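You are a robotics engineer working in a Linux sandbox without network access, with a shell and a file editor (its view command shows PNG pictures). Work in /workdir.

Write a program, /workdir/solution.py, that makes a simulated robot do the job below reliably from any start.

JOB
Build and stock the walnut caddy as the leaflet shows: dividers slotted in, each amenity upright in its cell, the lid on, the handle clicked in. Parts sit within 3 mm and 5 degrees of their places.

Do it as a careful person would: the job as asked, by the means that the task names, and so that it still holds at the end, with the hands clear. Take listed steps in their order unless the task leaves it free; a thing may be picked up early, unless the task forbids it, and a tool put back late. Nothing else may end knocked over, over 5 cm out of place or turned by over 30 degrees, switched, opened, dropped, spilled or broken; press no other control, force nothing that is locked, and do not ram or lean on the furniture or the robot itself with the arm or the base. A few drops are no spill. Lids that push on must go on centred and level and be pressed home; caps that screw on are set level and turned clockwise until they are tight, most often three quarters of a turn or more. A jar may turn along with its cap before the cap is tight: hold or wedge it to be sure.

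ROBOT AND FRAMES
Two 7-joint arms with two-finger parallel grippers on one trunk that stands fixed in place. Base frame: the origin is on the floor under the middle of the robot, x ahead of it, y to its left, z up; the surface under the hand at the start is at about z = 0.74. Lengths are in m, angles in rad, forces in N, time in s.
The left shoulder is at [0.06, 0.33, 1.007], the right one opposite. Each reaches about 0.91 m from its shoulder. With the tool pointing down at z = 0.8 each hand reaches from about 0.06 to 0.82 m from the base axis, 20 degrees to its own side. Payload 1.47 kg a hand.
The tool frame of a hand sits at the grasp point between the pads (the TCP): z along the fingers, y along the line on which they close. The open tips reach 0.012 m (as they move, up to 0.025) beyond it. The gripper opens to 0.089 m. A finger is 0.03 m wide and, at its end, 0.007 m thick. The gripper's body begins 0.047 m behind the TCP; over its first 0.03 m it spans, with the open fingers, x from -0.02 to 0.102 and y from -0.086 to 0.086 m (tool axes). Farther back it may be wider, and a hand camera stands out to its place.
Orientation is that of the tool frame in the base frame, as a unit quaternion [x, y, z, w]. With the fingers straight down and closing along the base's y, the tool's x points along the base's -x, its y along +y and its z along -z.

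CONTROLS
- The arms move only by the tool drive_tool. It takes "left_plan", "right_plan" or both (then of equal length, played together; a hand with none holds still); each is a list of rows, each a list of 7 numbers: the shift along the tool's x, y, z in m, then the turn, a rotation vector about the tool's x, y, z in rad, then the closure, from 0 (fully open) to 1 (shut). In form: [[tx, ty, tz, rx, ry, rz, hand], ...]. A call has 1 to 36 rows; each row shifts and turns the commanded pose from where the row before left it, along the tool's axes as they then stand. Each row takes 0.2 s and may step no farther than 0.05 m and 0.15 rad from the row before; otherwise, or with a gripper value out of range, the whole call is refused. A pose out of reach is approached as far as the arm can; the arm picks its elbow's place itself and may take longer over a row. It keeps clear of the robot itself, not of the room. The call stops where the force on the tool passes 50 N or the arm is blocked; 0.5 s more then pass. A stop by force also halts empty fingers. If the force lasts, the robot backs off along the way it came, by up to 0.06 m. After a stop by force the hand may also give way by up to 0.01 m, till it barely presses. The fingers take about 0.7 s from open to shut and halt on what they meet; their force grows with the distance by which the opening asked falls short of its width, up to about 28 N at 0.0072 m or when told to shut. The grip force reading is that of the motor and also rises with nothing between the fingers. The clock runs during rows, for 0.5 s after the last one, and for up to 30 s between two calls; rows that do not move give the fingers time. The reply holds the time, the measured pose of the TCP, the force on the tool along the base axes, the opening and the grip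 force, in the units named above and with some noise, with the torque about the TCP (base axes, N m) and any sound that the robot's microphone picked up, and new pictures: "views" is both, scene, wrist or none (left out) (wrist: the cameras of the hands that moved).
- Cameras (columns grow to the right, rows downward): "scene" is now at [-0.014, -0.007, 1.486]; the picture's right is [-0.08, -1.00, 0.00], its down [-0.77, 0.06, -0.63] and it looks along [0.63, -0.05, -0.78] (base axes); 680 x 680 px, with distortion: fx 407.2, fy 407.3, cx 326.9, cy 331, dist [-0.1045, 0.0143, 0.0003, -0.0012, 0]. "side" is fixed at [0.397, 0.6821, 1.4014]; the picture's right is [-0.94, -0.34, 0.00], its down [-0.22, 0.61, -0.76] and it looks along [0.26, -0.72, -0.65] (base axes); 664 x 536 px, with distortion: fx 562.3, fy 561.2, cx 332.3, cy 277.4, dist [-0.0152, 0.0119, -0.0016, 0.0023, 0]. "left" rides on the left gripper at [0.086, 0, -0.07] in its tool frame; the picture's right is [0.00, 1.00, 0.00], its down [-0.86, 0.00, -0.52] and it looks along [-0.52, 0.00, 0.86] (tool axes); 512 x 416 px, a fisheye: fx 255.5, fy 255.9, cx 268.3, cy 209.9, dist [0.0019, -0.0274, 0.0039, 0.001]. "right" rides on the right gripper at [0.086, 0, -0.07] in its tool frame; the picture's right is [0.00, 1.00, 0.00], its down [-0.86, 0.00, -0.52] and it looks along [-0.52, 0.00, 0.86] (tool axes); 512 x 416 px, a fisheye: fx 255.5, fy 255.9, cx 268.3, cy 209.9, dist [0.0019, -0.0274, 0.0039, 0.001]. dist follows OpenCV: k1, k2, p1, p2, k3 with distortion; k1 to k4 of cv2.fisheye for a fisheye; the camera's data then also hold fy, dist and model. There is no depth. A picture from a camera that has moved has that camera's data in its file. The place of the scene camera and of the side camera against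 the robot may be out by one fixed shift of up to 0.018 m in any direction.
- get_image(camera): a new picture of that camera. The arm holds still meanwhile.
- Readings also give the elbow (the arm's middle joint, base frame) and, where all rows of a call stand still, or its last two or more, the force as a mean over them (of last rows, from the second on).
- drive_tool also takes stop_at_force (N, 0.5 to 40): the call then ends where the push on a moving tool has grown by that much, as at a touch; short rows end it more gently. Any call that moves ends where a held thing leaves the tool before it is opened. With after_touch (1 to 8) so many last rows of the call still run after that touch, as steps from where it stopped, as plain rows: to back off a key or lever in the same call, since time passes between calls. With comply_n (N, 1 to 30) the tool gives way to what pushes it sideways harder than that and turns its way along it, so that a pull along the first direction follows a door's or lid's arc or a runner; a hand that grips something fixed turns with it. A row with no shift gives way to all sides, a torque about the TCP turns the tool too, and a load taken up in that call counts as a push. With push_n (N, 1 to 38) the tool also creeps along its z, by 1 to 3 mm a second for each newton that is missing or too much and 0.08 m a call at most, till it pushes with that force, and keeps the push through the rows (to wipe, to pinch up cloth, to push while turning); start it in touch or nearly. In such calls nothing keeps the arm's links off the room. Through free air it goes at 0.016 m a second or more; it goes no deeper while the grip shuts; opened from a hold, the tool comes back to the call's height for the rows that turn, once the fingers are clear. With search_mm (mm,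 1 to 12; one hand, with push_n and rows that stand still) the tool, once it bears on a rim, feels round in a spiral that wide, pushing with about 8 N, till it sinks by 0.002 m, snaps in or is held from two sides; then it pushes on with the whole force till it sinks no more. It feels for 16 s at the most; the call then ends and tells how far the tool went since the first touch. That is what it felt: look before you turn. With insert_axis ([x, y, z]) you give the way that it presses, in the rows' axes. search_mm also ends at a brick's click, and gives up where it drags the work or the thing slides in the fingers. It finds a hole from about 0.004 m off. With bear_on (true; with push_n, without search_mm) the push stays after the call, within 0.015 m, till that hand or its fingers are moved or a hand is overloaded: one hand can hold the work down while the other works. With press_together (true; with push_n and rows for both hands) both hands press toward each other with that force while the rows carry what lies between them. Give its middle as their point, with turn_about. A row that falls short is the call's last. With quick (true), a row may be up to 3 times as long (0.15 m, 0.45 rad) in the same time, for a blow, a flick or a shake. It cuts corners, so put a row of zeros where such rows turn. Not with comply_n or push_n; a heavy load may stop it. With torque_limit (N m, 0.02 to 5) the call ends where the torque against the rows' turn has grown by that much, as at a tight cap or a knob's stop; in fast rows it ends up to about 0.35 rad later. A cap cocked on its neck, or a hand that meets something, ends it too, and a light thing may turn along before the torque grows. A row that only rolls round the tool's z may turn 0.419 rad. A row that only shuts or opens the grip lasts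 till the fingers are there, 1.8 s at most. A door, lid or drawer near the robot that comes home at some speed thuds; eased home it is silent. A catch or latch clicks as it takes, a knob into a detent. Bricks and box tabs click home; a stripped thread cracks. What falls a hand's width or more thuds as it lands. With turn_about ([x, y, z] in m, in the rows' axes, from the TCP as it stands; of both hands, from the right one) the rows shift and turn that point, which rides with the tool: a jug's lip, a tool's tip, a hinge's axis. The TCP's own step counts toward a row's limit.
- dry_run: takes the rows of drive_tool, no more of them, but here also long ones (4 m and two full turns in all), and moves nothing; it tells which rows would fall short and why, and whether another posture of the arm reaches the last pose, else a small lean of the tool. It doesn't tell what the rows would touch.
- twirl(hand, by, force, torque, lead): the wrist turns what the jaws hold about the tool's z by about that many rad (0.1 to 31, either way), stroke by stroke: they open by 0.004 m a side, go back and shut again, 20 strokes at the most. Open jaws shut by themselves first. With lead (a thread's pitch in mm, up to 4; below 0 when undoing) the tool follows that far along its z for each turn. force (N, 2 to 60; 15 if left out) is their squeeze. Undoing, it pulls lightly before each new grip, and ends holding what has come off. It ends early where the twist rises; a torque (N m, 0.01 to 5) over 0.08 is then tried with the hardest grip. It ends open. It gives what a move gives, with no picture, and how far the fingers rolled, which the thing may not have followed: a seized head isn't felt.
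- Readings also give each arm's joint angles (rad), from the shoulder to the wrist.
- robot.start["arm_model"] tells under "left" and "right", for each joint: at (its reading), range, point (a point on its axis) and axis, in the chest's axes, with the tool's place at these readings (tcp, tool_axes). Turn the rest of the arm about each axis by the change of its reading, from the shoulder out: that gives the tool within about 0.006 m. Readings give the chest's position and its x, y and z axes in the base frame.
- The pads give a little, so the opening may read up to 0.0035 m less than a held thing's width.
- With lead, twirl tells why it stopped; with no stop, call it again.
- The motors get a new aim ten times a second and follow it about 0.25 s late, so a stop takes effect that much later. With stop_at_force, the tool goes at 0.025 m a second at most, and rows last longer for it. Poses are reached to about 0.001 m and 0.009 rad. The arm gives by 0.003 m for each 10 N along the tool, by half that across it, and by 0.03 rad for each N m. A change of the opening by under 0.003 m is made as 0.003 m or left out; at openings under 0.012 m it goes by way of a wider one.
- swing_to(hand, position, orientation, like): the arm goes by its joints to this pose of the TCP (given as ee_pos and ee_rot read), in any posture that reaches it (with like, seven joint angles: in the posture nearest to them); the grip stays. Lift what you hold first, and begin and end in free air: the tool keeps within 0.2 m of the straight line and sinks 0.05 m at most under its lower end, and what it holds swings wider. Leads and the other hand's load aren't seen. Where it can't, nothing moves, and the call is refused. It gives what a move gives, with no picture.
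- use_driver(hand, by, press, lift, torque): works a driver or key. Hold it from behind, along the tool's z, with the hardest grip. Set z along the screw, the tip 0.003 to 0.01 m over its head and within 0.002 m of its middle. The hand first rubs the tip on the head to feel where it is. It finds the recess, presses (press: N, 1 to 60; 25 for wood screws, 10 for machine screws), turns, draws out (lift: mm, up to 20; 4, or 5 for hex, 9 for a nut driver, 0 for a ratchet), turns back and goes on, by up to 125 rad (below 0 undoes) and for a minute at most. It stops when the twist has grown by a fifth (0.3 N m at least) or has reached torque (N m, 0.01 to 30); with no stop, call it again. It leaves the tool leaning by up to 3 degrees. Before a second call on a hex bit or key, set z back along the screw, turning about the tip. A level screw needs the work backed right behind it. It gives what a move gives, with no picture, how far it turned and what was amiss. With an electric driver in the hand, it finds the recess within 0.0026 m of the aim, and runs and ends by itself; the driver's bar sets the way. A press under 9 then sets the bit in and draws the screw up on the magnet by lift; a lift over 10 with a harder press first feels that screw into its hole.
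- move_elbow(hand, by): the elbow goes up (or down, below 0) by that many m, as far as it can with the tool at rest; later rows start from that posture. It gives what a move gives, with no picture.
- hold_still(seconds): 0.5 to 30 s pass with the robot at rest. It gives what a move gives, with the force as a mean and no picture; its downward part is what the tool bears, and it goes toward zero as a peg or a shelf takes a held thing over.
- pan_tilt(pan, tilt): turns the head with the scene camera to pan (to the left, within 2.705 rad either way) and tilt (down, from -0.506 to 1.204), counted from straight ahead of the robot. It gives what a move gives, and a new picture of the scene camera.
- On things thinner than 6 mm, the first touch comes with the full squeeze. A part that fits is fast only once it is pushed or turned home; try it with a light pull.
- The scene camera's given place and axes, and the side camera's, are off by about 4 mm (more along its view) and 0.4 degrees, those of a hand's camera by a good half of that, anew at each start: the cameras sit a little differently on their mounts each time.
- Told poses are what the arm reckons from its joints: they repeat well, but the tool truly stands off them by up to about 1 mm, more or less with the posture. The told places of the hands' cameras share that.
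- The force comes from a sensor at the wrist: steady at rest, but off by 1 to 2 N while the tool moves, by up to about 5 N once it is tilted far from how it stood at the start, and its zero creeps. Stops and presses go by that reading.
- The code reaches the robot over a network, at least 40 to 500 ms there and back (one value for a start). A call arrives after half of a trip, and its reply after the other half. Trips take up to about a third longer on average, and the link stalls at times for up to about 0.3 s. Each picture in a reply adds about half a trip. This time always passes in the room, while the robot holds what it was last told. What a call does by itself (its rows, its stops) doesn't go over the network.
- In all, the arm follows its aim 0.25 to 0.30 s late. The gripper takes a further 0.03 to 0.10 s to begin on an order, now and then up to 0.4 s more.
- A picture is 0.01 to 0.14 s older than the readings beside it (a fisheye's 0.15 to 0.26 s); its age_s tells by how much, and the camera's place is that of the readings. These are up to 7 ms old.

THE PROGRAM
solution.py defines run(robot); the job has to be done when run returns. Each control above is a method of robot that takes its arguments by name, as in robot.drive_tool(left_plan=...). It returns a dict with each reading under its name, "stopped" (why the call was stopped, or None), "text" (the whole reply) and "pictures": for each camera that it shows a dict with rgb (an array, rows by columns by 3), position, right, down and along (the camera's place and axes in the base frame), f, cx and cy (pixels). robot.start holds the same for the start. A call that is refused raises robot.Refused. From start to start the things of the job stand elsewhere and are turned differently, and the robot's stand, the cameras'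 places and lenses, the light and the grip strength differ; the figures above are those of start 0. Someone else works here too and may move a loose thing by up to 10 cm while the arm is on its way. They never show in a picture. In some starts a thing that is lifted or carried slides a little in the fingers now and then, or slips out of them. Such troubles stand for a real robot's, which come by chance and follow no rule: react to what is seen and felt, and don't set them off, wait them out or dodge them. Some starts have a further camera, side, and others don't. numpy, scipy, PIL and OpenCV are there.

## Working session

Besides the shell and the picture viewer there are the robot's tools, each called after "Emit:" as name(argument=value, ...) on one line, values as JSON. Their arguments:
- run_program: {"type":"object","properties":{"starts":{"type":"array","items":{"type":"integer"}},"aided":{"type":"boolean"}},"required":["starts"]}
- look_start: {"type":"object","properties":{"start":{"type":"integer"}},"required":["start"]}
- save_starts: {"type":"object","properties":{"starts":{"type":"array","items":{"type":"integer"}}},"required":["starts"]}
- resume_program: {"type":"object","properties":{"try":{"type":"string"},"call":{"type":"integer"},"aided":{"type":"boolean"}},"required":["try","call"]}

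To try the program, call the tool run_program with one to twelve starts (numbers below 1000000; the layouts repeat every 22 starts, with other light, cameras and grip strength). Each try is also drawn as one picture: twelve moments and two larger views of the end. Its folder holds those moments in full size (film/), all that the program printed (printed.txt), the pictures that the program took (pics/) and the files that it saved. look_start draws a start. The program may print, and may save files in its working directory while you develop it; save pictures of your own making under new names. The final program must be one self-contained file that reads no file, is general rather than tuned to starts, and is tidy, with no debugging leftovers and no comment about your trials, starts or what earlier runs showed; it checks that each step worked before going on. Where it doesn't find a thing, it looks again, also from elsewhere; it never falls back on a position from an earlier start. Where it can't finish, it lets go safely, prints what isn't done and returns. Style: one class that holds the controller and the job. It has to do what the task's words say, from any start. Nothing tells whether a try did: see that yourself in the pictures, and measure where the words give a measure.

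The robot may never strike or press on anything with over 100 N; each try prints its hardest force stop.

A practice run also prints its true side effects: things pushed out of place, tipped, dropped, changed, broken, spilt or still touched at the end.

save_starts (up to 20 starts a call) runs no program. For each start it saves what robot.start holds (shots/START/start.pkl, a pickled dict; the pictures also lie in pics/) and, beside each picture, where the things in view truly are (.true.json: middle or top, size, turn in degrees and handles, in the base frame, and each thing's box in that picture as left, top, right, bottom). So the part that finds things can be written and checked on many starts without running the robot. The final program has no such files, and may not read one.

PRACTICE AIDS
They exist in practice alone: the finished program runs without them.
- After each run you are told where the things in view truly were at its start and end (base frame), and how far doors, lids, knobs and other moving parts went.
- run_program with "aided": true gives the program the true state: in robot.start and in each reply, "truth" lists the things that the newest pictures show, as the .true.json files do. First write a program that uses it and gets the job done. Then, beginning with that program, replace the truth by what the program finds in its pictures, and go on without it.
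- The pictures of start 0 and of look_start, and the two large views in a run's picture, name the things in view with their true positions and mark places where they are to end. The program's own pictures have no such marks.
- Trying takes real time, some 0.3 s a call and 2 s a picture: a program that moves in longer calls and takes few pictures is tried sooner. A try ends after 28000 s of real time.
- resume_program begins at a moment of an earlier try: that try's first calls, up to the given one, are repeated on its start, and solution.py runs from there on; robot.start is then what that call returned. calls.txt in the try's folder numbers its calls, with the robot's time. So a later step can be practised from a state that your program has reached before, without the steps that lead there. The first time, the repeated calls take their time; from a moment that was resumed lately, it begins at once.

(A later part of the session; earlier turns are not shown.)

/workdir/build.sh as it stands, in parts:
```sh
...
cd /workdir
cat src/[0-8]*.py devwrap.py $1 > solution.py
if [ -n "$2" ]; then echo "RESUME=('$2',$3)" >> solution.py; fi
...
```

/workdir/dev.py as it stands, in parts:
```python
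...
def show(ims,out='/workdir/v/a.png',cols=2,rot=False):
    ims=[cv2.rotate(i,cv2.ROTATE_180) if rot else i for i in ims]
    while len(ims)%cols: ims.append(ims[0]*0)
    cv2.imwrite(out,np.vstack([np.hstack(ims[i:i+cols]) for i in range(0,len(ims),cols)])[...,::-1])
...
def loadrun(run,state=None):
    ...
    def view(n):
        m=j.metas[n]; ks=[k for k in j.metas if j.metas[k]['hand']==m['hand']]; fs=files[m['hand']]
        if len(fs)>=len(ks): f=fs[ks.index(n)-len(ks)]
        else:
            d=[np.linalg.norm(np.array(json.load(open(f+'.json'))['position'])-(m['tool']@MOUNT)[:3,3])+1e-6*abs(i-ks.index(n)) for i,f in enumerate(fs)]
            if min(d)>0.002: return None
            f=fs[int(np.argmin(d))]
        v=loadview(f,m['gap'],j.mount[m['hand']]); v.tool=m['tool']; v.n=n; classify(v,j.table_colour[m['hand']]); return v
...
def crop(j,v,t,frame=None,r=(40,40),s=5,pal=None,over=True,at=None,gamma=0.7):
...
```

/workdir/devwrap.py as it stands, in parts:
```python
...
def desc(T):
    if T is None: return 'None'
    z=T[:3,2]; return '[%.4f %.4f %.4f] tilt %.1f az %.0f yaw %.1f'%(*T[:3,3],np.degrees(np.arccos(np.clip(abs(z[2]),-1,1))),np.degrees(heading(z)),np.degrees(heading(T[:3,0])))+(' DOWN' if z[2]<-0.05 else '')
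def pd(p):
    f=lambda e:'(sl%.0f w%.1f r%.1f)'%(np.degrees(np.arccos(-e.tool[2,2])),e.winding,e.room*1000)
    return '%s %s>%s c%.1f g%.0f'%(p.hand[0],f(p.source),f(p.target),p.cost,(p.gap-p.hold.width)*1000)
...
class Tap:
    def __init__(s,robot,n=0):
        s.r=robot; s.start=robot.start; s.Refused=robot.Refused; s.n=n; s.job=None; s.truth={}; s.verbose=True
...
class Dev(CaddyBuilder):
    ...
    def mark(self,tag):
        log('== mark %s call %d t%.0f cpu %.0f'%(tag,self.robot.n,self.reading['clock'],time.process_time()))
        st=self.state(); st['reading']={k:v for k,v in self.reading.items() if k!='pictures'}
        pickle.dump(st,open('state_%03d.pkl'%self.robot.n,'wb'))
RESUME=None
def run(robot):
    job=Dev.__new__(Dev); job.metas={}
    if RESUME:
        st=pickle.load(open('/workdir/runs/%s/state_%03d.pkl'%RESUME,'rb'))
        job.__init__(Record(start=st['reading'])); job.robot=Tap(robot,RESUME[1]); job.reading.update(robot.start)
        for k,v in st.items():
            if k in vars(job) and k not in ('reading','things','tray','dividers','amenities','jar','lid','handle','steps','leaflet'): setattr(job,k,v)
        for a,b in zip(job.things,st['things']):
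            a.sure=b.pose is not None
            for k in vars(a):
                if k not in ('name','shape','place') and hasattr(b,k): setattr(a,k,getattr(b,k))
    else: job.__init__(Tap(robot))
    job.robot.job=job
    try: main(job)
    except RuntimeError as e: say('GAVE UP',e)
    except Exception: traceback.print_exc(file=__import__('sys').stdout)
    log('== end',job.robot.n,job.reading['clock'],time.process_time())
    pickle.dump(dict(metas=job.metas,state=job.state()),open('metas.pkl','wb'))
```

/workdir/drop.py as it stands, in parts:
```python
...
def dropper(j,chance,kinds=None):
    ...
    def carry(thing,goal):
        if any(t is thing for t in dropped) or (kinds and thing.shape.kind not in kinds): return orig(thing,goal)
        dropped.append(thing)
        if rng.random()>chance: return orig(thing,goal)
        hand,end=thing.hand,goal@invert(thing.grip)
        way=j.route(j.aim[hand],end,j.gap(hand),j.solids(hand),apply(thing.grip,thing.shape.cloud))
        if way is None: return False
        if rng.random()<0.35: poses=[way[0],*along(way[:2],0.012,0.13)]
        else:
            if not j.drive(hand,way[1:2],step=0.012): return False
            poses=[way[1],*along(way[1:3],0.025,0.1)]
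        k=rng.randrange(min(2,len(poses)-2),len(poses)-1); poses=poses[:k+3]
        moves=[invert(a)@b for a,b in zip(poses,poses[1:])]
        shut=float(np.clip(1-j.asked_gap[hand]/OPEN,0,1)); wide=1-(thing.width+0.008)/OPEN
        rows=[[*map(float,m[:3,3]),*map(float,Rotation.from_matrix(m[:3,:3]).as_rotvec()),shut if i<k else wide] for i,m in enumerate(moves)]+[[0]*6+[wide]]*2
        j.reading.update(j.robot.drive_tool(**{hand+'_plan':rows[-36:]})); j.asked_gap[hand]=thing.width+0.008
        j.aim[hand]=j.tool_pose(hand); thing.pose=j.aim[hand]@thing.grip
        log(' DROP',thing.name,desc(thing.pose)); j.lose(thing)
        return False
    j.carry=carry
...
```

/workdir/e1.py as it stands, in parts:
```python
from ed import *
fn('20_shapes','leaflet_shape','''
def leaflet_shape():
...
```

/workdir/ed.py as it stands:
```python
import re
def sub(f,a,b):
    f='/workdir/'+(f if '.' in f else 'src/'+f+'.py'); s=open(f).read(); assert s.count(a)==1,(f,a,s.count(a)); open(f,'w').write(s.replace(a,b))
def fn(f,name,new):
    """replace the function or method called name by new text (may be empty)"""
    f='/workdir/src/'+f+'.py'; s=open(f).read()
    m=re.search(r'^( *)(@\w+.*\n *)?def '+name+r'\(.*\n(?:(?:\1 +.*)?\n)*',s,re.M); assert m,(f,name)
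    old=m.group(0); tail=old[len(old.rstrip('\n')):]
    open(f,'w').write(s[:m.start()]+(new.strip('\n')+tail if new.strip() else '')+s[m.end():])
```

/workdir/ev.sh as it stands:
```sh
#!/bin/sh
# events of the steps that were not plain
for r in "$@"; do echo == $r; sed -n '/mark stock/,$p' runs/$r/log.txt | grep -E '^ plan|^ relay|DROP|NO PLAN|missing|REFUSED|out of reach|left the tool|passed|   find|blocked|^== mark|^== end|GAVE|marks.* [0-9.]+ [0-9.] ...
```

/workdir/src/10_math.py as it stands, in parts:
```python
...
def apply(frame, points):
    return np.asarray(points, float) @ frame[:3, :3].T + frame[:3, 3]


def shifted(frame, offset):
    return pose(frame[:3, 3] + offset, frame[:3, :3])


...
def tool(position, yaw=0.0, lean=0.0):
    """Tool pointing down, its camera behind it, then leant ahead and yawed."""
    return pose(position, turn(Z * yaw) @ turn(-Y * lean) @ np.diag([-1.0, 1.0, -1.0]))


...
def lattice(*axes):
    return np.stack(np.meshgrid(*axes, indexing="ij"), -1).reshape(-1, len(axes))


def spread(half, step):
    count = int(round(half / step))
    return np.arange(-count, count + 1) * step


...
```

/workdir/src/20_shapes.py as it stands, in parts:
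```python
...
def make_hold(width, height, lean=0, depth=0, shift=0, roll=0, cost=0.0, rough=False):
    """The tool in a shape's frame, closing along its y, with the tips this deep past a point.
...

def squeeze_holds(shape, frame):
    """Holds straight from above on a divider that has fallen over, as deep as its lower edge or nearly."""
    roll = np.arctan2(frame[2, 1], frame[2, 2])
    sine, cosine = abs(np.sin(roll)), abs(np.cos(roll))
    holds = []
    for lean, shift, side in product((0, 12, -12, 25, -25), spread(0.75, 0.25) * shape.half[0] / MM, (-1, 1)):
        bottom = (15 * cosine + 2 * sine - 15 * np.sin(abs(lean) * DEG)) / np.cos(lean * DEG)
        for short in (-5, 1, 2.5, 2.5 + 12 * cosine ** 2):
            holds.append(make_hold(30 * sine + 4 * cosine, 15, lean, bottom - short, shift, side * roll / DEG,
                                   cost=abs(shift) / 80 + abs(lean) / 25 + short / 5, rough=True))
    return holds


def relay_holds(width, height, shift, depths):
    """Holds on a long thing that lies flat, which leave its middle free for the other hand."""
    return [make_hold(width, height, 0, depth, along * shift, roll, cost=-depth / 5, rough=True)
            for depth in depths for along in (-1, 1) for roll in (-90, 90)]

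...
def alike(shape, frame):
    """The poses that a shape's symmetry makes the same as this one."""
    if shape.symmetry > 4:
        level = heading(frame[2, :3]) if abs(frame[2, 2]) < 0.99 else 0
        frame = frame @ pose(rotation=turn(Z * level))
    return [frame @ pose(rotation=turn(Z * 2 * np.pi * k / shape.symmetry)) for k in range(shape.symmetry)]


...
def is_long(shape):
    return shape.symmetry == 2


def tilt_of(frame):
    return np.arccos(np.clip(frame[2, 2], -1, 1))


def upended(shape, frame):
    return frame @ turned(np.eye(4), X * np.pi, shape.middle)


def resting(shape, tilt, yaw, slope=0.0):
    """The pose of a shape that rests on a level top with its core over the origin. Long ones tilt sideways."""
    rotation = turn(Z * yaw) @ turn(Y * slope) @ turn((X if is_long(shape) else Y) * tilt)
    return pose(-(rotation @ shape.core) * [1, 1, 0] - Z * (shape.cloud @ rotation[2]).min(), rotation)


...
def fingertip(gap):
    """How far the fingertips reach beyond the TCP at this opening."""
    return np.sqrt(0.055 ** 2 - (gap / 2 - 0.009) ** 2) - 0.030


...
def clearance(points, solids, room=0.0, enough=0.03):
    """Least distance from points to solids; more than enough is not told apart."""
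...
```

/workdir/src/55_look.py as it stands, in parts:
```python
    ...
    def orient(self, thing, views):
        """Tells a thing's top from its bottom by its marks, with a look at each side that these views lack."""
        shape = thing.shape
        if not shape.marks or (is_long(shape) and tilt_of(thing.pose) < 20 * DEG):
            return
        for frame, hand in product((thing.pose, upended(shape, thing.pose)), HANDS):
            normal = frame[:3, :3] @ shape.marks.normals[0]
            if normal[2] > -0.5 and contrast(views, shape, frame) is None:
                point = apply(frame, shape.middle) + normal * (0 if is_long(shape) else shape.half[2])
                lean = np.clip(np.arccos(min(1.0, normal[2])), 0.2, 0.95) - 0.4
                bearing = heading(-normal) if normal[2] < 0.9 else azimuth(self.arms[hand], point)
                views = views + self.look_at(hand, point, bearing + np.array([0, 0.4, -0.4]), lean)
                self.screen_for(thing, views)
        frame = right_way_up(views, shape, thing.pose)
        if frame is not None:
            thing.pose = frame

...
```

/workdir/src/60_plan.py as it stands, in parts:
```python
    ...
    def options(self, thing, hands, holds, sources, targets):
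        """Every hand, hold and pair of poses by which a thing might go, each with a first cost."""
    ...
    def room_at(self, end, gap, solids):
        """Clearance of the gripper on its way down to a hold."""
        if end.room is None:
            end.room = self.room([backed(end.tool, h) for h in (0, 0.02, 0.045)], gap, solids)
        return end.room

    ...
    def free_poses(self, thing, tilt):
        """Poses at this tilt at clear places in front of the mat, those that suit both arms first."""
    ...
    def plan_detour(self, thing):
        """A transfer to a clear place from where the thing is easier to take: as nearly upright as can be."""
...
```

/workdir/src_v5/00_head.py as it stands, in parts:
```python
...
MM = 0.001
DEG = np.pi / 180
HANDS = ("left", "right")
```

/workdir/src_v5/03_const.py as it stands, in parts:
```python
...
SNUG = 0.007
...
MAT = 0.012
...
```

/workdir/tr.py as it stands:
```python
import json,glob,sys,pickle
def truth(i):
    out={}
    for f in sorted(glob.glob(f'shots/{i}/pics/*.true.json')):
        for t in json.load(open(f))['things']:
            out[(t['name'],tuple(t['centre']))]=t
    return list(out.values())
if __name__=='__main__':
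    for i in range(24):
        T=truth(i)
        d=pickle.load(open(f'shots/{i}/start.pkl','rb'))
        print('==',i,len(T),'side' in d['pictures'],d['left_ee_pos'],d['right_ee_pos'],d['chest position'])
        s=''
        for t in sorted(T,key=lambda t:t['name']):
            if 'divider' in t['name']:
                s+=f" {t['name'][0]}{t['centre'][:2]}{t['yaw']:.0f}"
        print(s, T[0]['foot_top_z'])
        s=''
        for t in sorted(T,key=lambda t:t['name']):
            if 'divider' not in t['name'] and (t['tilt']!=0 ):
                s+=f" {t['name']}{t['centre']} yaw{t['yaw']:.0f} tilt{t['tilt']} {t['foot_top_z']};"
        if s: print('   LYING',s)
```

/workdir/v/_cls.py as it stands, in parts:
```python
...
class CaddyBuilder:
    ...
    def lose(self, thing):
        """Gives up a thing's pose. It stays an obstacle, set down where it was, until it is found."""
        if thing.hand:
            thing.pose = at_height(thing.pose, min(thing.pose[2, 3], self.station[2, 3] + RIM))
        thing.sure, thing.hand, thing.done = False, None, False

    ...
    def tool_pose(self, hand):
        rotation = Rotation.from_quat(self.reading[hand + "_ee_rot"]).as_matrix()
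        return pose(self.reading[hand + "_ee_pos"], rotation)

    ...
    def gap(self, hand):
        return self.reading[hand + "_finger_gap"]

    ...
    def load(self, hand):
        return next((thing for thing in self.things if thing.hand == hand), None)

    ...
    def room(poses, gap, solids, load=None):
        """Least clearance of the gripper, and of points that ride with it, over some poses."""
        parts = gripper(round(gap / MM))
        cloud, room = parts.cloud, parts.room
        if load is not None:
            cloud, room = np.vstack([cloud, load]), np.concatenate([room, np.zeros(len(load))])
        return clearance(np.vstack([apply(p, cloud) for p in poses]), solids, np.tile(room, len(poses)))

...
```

```bash
cd /workdir && python - <<'E'
from ed import *
sub('55_look','if not shape.marks or (is_long(shape) and tilt_of(thing.pose) < 20 * DEG):','if not shape.marks or (is_long(shape) and not thing.tries and tilt_of(thing.pose) < 5 * DEG):')
fn('20_shapes','squeeze_holds','''
def squeeze_holds(shape, frame):
    """Holds straight from above on a divider that has fallen over: on all of it, or on its upper half."""
    roll = np.arctan2(frame[2, 1], frame[2, 2])
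    sine, cosine = abs(np.sin(roll)), abs(np.cos(roll))
    spans = [(15, short) for short in (-5, 1, 2.5, 2.5 + 12 * cosine ** 2)]
    spans += [(half, short) for half in (10, 7) for short in (1, 2.5) if cosine > 0.35]
    holds = []
    for (half, short), lean, shift, side in product(spans, (0, 12, -12, 25, -25),
                                                    spread(0.75, 0.25) * shape.half[0] / MM, (-1, 1)):
        height = 15 + (15 - half) * np.sign(frame[2, 2])
        bottom = (half * cosine + 2 * sine - 15 * np.sin(abs(lean) * DEG)) / np.cos(lean * DEG)
        cost = abs(shift) / 80 + abs(lean) / 25 + short / 5 + (15 - half) / 5
        holds.append(make_hold(2 * half * sine + 4 * cosine, height, lean, bottom - short, shift, side * roll / DEG,
                               cost, rough=True))
    return holds
''')
sub('devwrap.py',"""        st=pickle.load(open('/workdir/runs/%s/state_%03d.pkl'%RESUME,'rb'))
""","""        have=max(n for n in range(RESUME[1]+1) if os.path.exists('/workdir/runs/%s/state_%03d.pkl'%(RESUME[0],n)))
        st=pickle.load(open('/workdir/runs/%s/state_%03d.pkl'%(RESUME[0],have),'rb'))
""")
sub('devwrap.py',"""    else: job.__init__(Tap(robot))
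""","""        if have!=RESUME[1]:
            job.parked=set(); job.aim={h:job.tool_pose(h) for h in HANDS}; job.asked_gap={h:job.gap(h) for h in HANDS}
    else: job.__init__(Tap(robot))
""")
sub('drop.py',"j.lose(thing)\n","j.lose(thing); j.mark('drop')\n")
E
sed -i 's/\^== (mark|end)/^== (mark [^d]|end)/; s/\^== mark|/^== mark [^d]|/' ev.sh
grep -n -B2 'DROP' runs/021_start48/log.txt | cut -c1-100; ls runs/021_start48/*.pkl; cat > t3.py <<'E'
from plantest import *
j=loadrun('021_start48'); t=j.dividers[1]; t.sure=True; t.tries=2; print(desc(t.pose))
for f in (t.pose,upended(t.shape,t.pose)):
    t.pose=f; t0=time.time(); p=j.plan_detour(t); print(pd(p),time.time()-t0)
    if p: print(p.hold.width,p.source.tool[:3,3]+p.source.tool[:3,2]*fingertip(p.gap))
E
python t3.py; grep -A1 'find long' runs/021_start48/log.txt | grep marks | head -3
```

```text
73-   grip 0.004 26.3 [0.5 0.1 0.3] [-0.526   0.2565 -0.2466]
74-  #70 t165 drive l [0.6794, 0.1351, 0.8393] e[-1.0 0.3 49.3|4 -3 3] F [0.2, 0.4, 0.0] T [-0.06, 0
75: DROP long divider [0.6796 0.1350 0.8020] tilt 0.3 az -135 yaw 90.2
--
124-  #107 t235 drive l [0.7177, 0.1361, 0.8444] e[-0.5 0.2 -0.2|4 -2 -3] F [0.1, 0.3, 0.0] T [-0.05
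125-  #108 t238 drive l [0.6059, 0.1515, 0.8439] e[-112.3 15.6 -0.7|-3 2 0] F [0.3, 0.1, 0.1] T [-0.
126: DROP long divider [0.6060 0.1515 0.8064] tilt 0.1 az 135 yaw 90.0
runs/021_start48/metas.pkl
runs/021_start48/state_054.pkl
runs/021_start48/state_099.pkl
[0.6500 0.1446 0.7539] tilt 57.1 az -0 yaw 89.9
None 0.10148239135742188
None 0.09467411041259766
```

```bash
cd /workdir && cat > t3.py <<'E'
from plantest import *
j=loadrun('021_start48'); t=j.dividers[1]; t.sure=True; t.tries=2; print(desc(t.pose))
holds=squeeze_holds(t.shape,t.pose); G=j.free_poses(t,57); print(len(G))
solids=j.solids('left',without=t)
op=j.options(t,HANDS,holds,[(f,0.) for f in alike(t.shape,t.pose)],[(f,0.) for g in G for f in alike(t.shape,g)]); print(len(op))
seen={}
for o in op:
    r=j.room_at(o.source,o.hold.width+SNUG,solids); k=(round(o.hold.width*1000),)
    if r>seen.get(k,(-9,))[0]: seen[k]=(r,o)
for k,(r,o) in seen.items():
    gap=o.hold.width+SNUG; print(k,r,o.source.tool[:3,3]+o.source.tool[:3,2]*fingertip(gap),o.source.tool[:3,2], j.room_at(o.target,gap,solids))
    print([(s.frame[:3,3].round(3).tolist(),round(j.room([o.source.tool],gap,[s])*1000,1)) for s in solids if j.room([o.source.tool],gap,[s])<0.002])
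ims=[]
for n in sorted(j.metas)[-9:-3]:
    v=j.view(n); ims.append(crop(j,v,t,r=(110,70),s=2,over=len(ims)%2))
show(ims,cols=3)
E
python t3.py
```

```text
[0.6500 0.1446 0.7539] tilt 57.1 az -0 yaw 89.9
0
0
```

```bash
cd /workdir && python - <<'E'
from ed import *
fn('60_plan','free_poses','''
    def free_poses(self, thing, tilt):
        """Poses at this tilt at clear places beside the mat, those that suit both arms first."""
        shape, solids = thing.shape, self.solids("left", without=thing)[1:]
        yaws = (90,) if is_long(shape) else range(90, 271, 30) if tilt % 180 else (0, 30, 60)[:12 // shape.symmetry]
        frames = [resting(shape, tilt * DEG, yaw * DEG) for yaw in yaws or (0,)]
        spots = lattice(np.arange(0.32, 0.6, 0.03), spread(0.45, 0.05), [self.station[2, 3] - MAT])
        rooms = np.array([clearance(apply(frames[0], shape.cloud[::5]) + spot, solids, enough=0.08) for spot in spots])
        order = np.argsort(np.abs(spots[:, 1]) + np.abs(spots[:, 0] - 0.38) - 6 * rooms)
        return [shifted(frame, spots[k]) for k in order[rooms[order] > 0.03][:3] for frame in frames]
''')
E
sed -i "s/^j=loadrun('021_start48'); t=j.dividers\[1\];/j=loadrun('021_start48'); F=j.dividers[1].pose; j=loadrun('021_start48',99); t=j.dividers[1]; t.pose=F;/" t3.py; python t3.py
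```

```text
[0.6500 0.1446 0.7539] tilt 57.1 az -0 yaw 89.9
3
1944
(27,) -0.004343708268084989 [0.6625 0.1196 0.7645] [-0.0006 -0.4246 -0.9054] 0.0057957854475136975
[([0.558, 0.155, 0.757], np.float64(-3.8)), ([0.639, 0.155, 0.777], np.float64(-4.3))]
(19,) -0.0026799415169241093 [0.6669 0.2238 0.7662] [-0.0006 -0.4246 -0.9054] 0.007816392369164288
[([0.639, 0.155, 0.777], np.float64(-2.7)), ([0.692, 0.294, 0.784], np.float64(-2.2))]
(14,) 0.0023356470030666786 [0.6694 0.223  0.7663] [-0.0003 -0.2101 -0.9777] 0.011116856768771548
[]
```

```bash
cd /workdir; ls; wc -l src/*.py; cat build.sh; cat m4.py m8.py drop.py
```

```text
__pycache__
base.py
build.sh
cam.py
col.py
dev.py
devwrap.py
drop.py
e1.py
ed.py
ev.py
ev.sh
fin.py
k.py
lg.sh
lgf.sh
m1.py
m2.py
m3.py
m4.py
m5.py
m6.py
m7.py
m8.py
mkcol.sh
mont.py
pics
plantest.py
runs
samples.py
shots
solution.py
src
src_v5
start0
t.py
t2.py
t3.py
tr.py
train.py
v
   15 src/00_head.py
   26 src/03_const.py
   51 src/05_colours.py
  222 src/10_math.py
  336 src/20_shapes.py
  371 src/30_vision.py
  220 src/50_class.py
  295 src/55_look.py
   92 src/60_plan.py
  249 src/65_carry.py
   86 src/70_job.py
 1963 total
#!/bin/sh
# build.sh main.py [try call]
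cd /workdir
cat src/[0-8]*.py devwrap.py $1 > solution.py
if [ -n "$2" ]; then echo "RESUME=('$2',$3)" >> solution.py; fi
python -m py_compile solution.py && echo built
def main(j):
    if not RESUME:
        views=j.get_bearings()
        log('tray',desc(j.tray.pose),j.mount)
        j.take_stock(views)
        j.mark('stock')
    j.build()
    for h in HANDS: j.park(h)
    print('done',[t.tries for t in j.steps])
import random
def dropper(j,chance,kinds=None):
    rng=random.Random(int(abs(j.tray.pose[0,3])*1e9)); orig=j.carry; dropped=[]
    def carry(thing,goal):
        if any(t is thing for t in dropped) or (kinds and thing.shape.kind not in kinds): return orig(thing,goal)
        dropped.append(thing)
        if rng.random()>chance: return orig(thing,goal)
        hand,end=thing.hand,goal@invert(thing.grip)
        way=j.route(j.aim[hand],end,j.gap(hand),j.solids(hand),apply(thing.grip,thing.shape.cloud))
        if way is None: return False
        if rng.random()<0.35: poses=[way[0],*along(way[:2],0.012,0.13)]
        else:
            if not j.drive(hand,way[1:2],step=0.012): return False
            poses=[way[1],*along(way[1:3],0.025,0.1)]
        k=rng.randrange(min(2,len(poses)-2),len(poses)-1); poses=poses[:k+3]
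        moves=[invert(a)@b for a,b in zip(poses,poses[1:])]
        shut=float(np.clip(1-j.asked_gap[hand]/OPEN,0,1)); wide=1-(thing.width+0.008)/OPEN
        rows=[[*map(float,m[:3,3]),*map(float,Rotation.from_matrix(m[:3,:3]).as_rotvec()),shut if i<k else wide] for i,m in enumerate(moves)]+[[0]*6+[wide]]*2
        j.reading.update(j.robot.drive_tool(**{hand+'_plan':rows[-36:]})); j.asked_gap[hand]=thing.width+0.008
        j.aim[hand]=j.tool_pose(hand); thing.pose=j.aim[hand]@thing.grip
        log(' DROP',thing.name,desc(thing.pose)); j.lose(thing)
        return False
    j.carry=carry
def truth_of(j,t):
    return [(x['centre'],x['tilt'],x['yaw']) for x in j.reading.get('truth') or [] if x['name'].startswith(t.name)]
def main(j):
    if not RESUME:
        j.take_stock(j.get_bearings()); j.mark('stock')
        dropper(j,0.6)
    j.complete_steps(j.dividers)
    for h in HANDS: j.park(h)
    print('done',[t.tries for t in j.dividers])
import random
def dropper(j,chance,kinds=None):
    rng=random.Random(int(abs(j.tray.pose[0,3])*1e9)); orig=j.carry; dropped=[]
    def carry(thing,goal):
        if any(t is thing for t in dropped) or (kinds and thing.shape.kind not in kinds): return orig(thing,goal)
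        dropped.append(thing)
        if rng.random()>chance: return orig(thing,goal)
        hand,end=thing.hand,goal@invert(thing.grip)
        way=j.route(j.aim[hand],end,j.gap(hand),j.solids(hand),apply(thing.grip,thing.shape.cloud))
        if way is None: return False
        if rng.random()<0.35: poses=[way[0],*along(way[:2],0.012,0.13)]
        else:
            if not j.drive(hand,way[1:2],step=0.012): return False
            poses=[way[1],*along(way[1:3],0.025,0.1)]
        k=rng.randrange(min(2,len(poses)-2),len(poses)-1); poses=poses[:k+3]
        moves=[invert(a)@b for a,b in zip(poses,poses[1:])]
        shut=float(np.clip(1-j.asked_gap[hand]/OPEN,0,1)); wide=1-(thing.width+0.008)/OPEN
        rows=[[*map(float,m[:3,3]),*map(float,Rotation.from_matrix(m[:3,:3]).as_rotvec()),shut if i<k else wide] for i,m in enumerate(moves)]+[[0]*6+[wide]]*2
        j.reading.update(j.robot.drive_tool(**{hand+'_plan':rows[-36:]})); j.asked_gap[hand]=thing.width+0.008
        j.aim[hand]=j.tool_pose(hand); thing.pose=j.aim[hand]@thing.grip
        log(' DROP',thing.name,desc(thing.pose)); j.lose(thing); j.mark('drop')
        return False
    j.carry=carry
def truth_of(j,t):
    return [(x['centre'],x['tilt'],x['yaw']) for x in j.reading.get('truth') or [] if x['name'].startswith(t.name)]
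```

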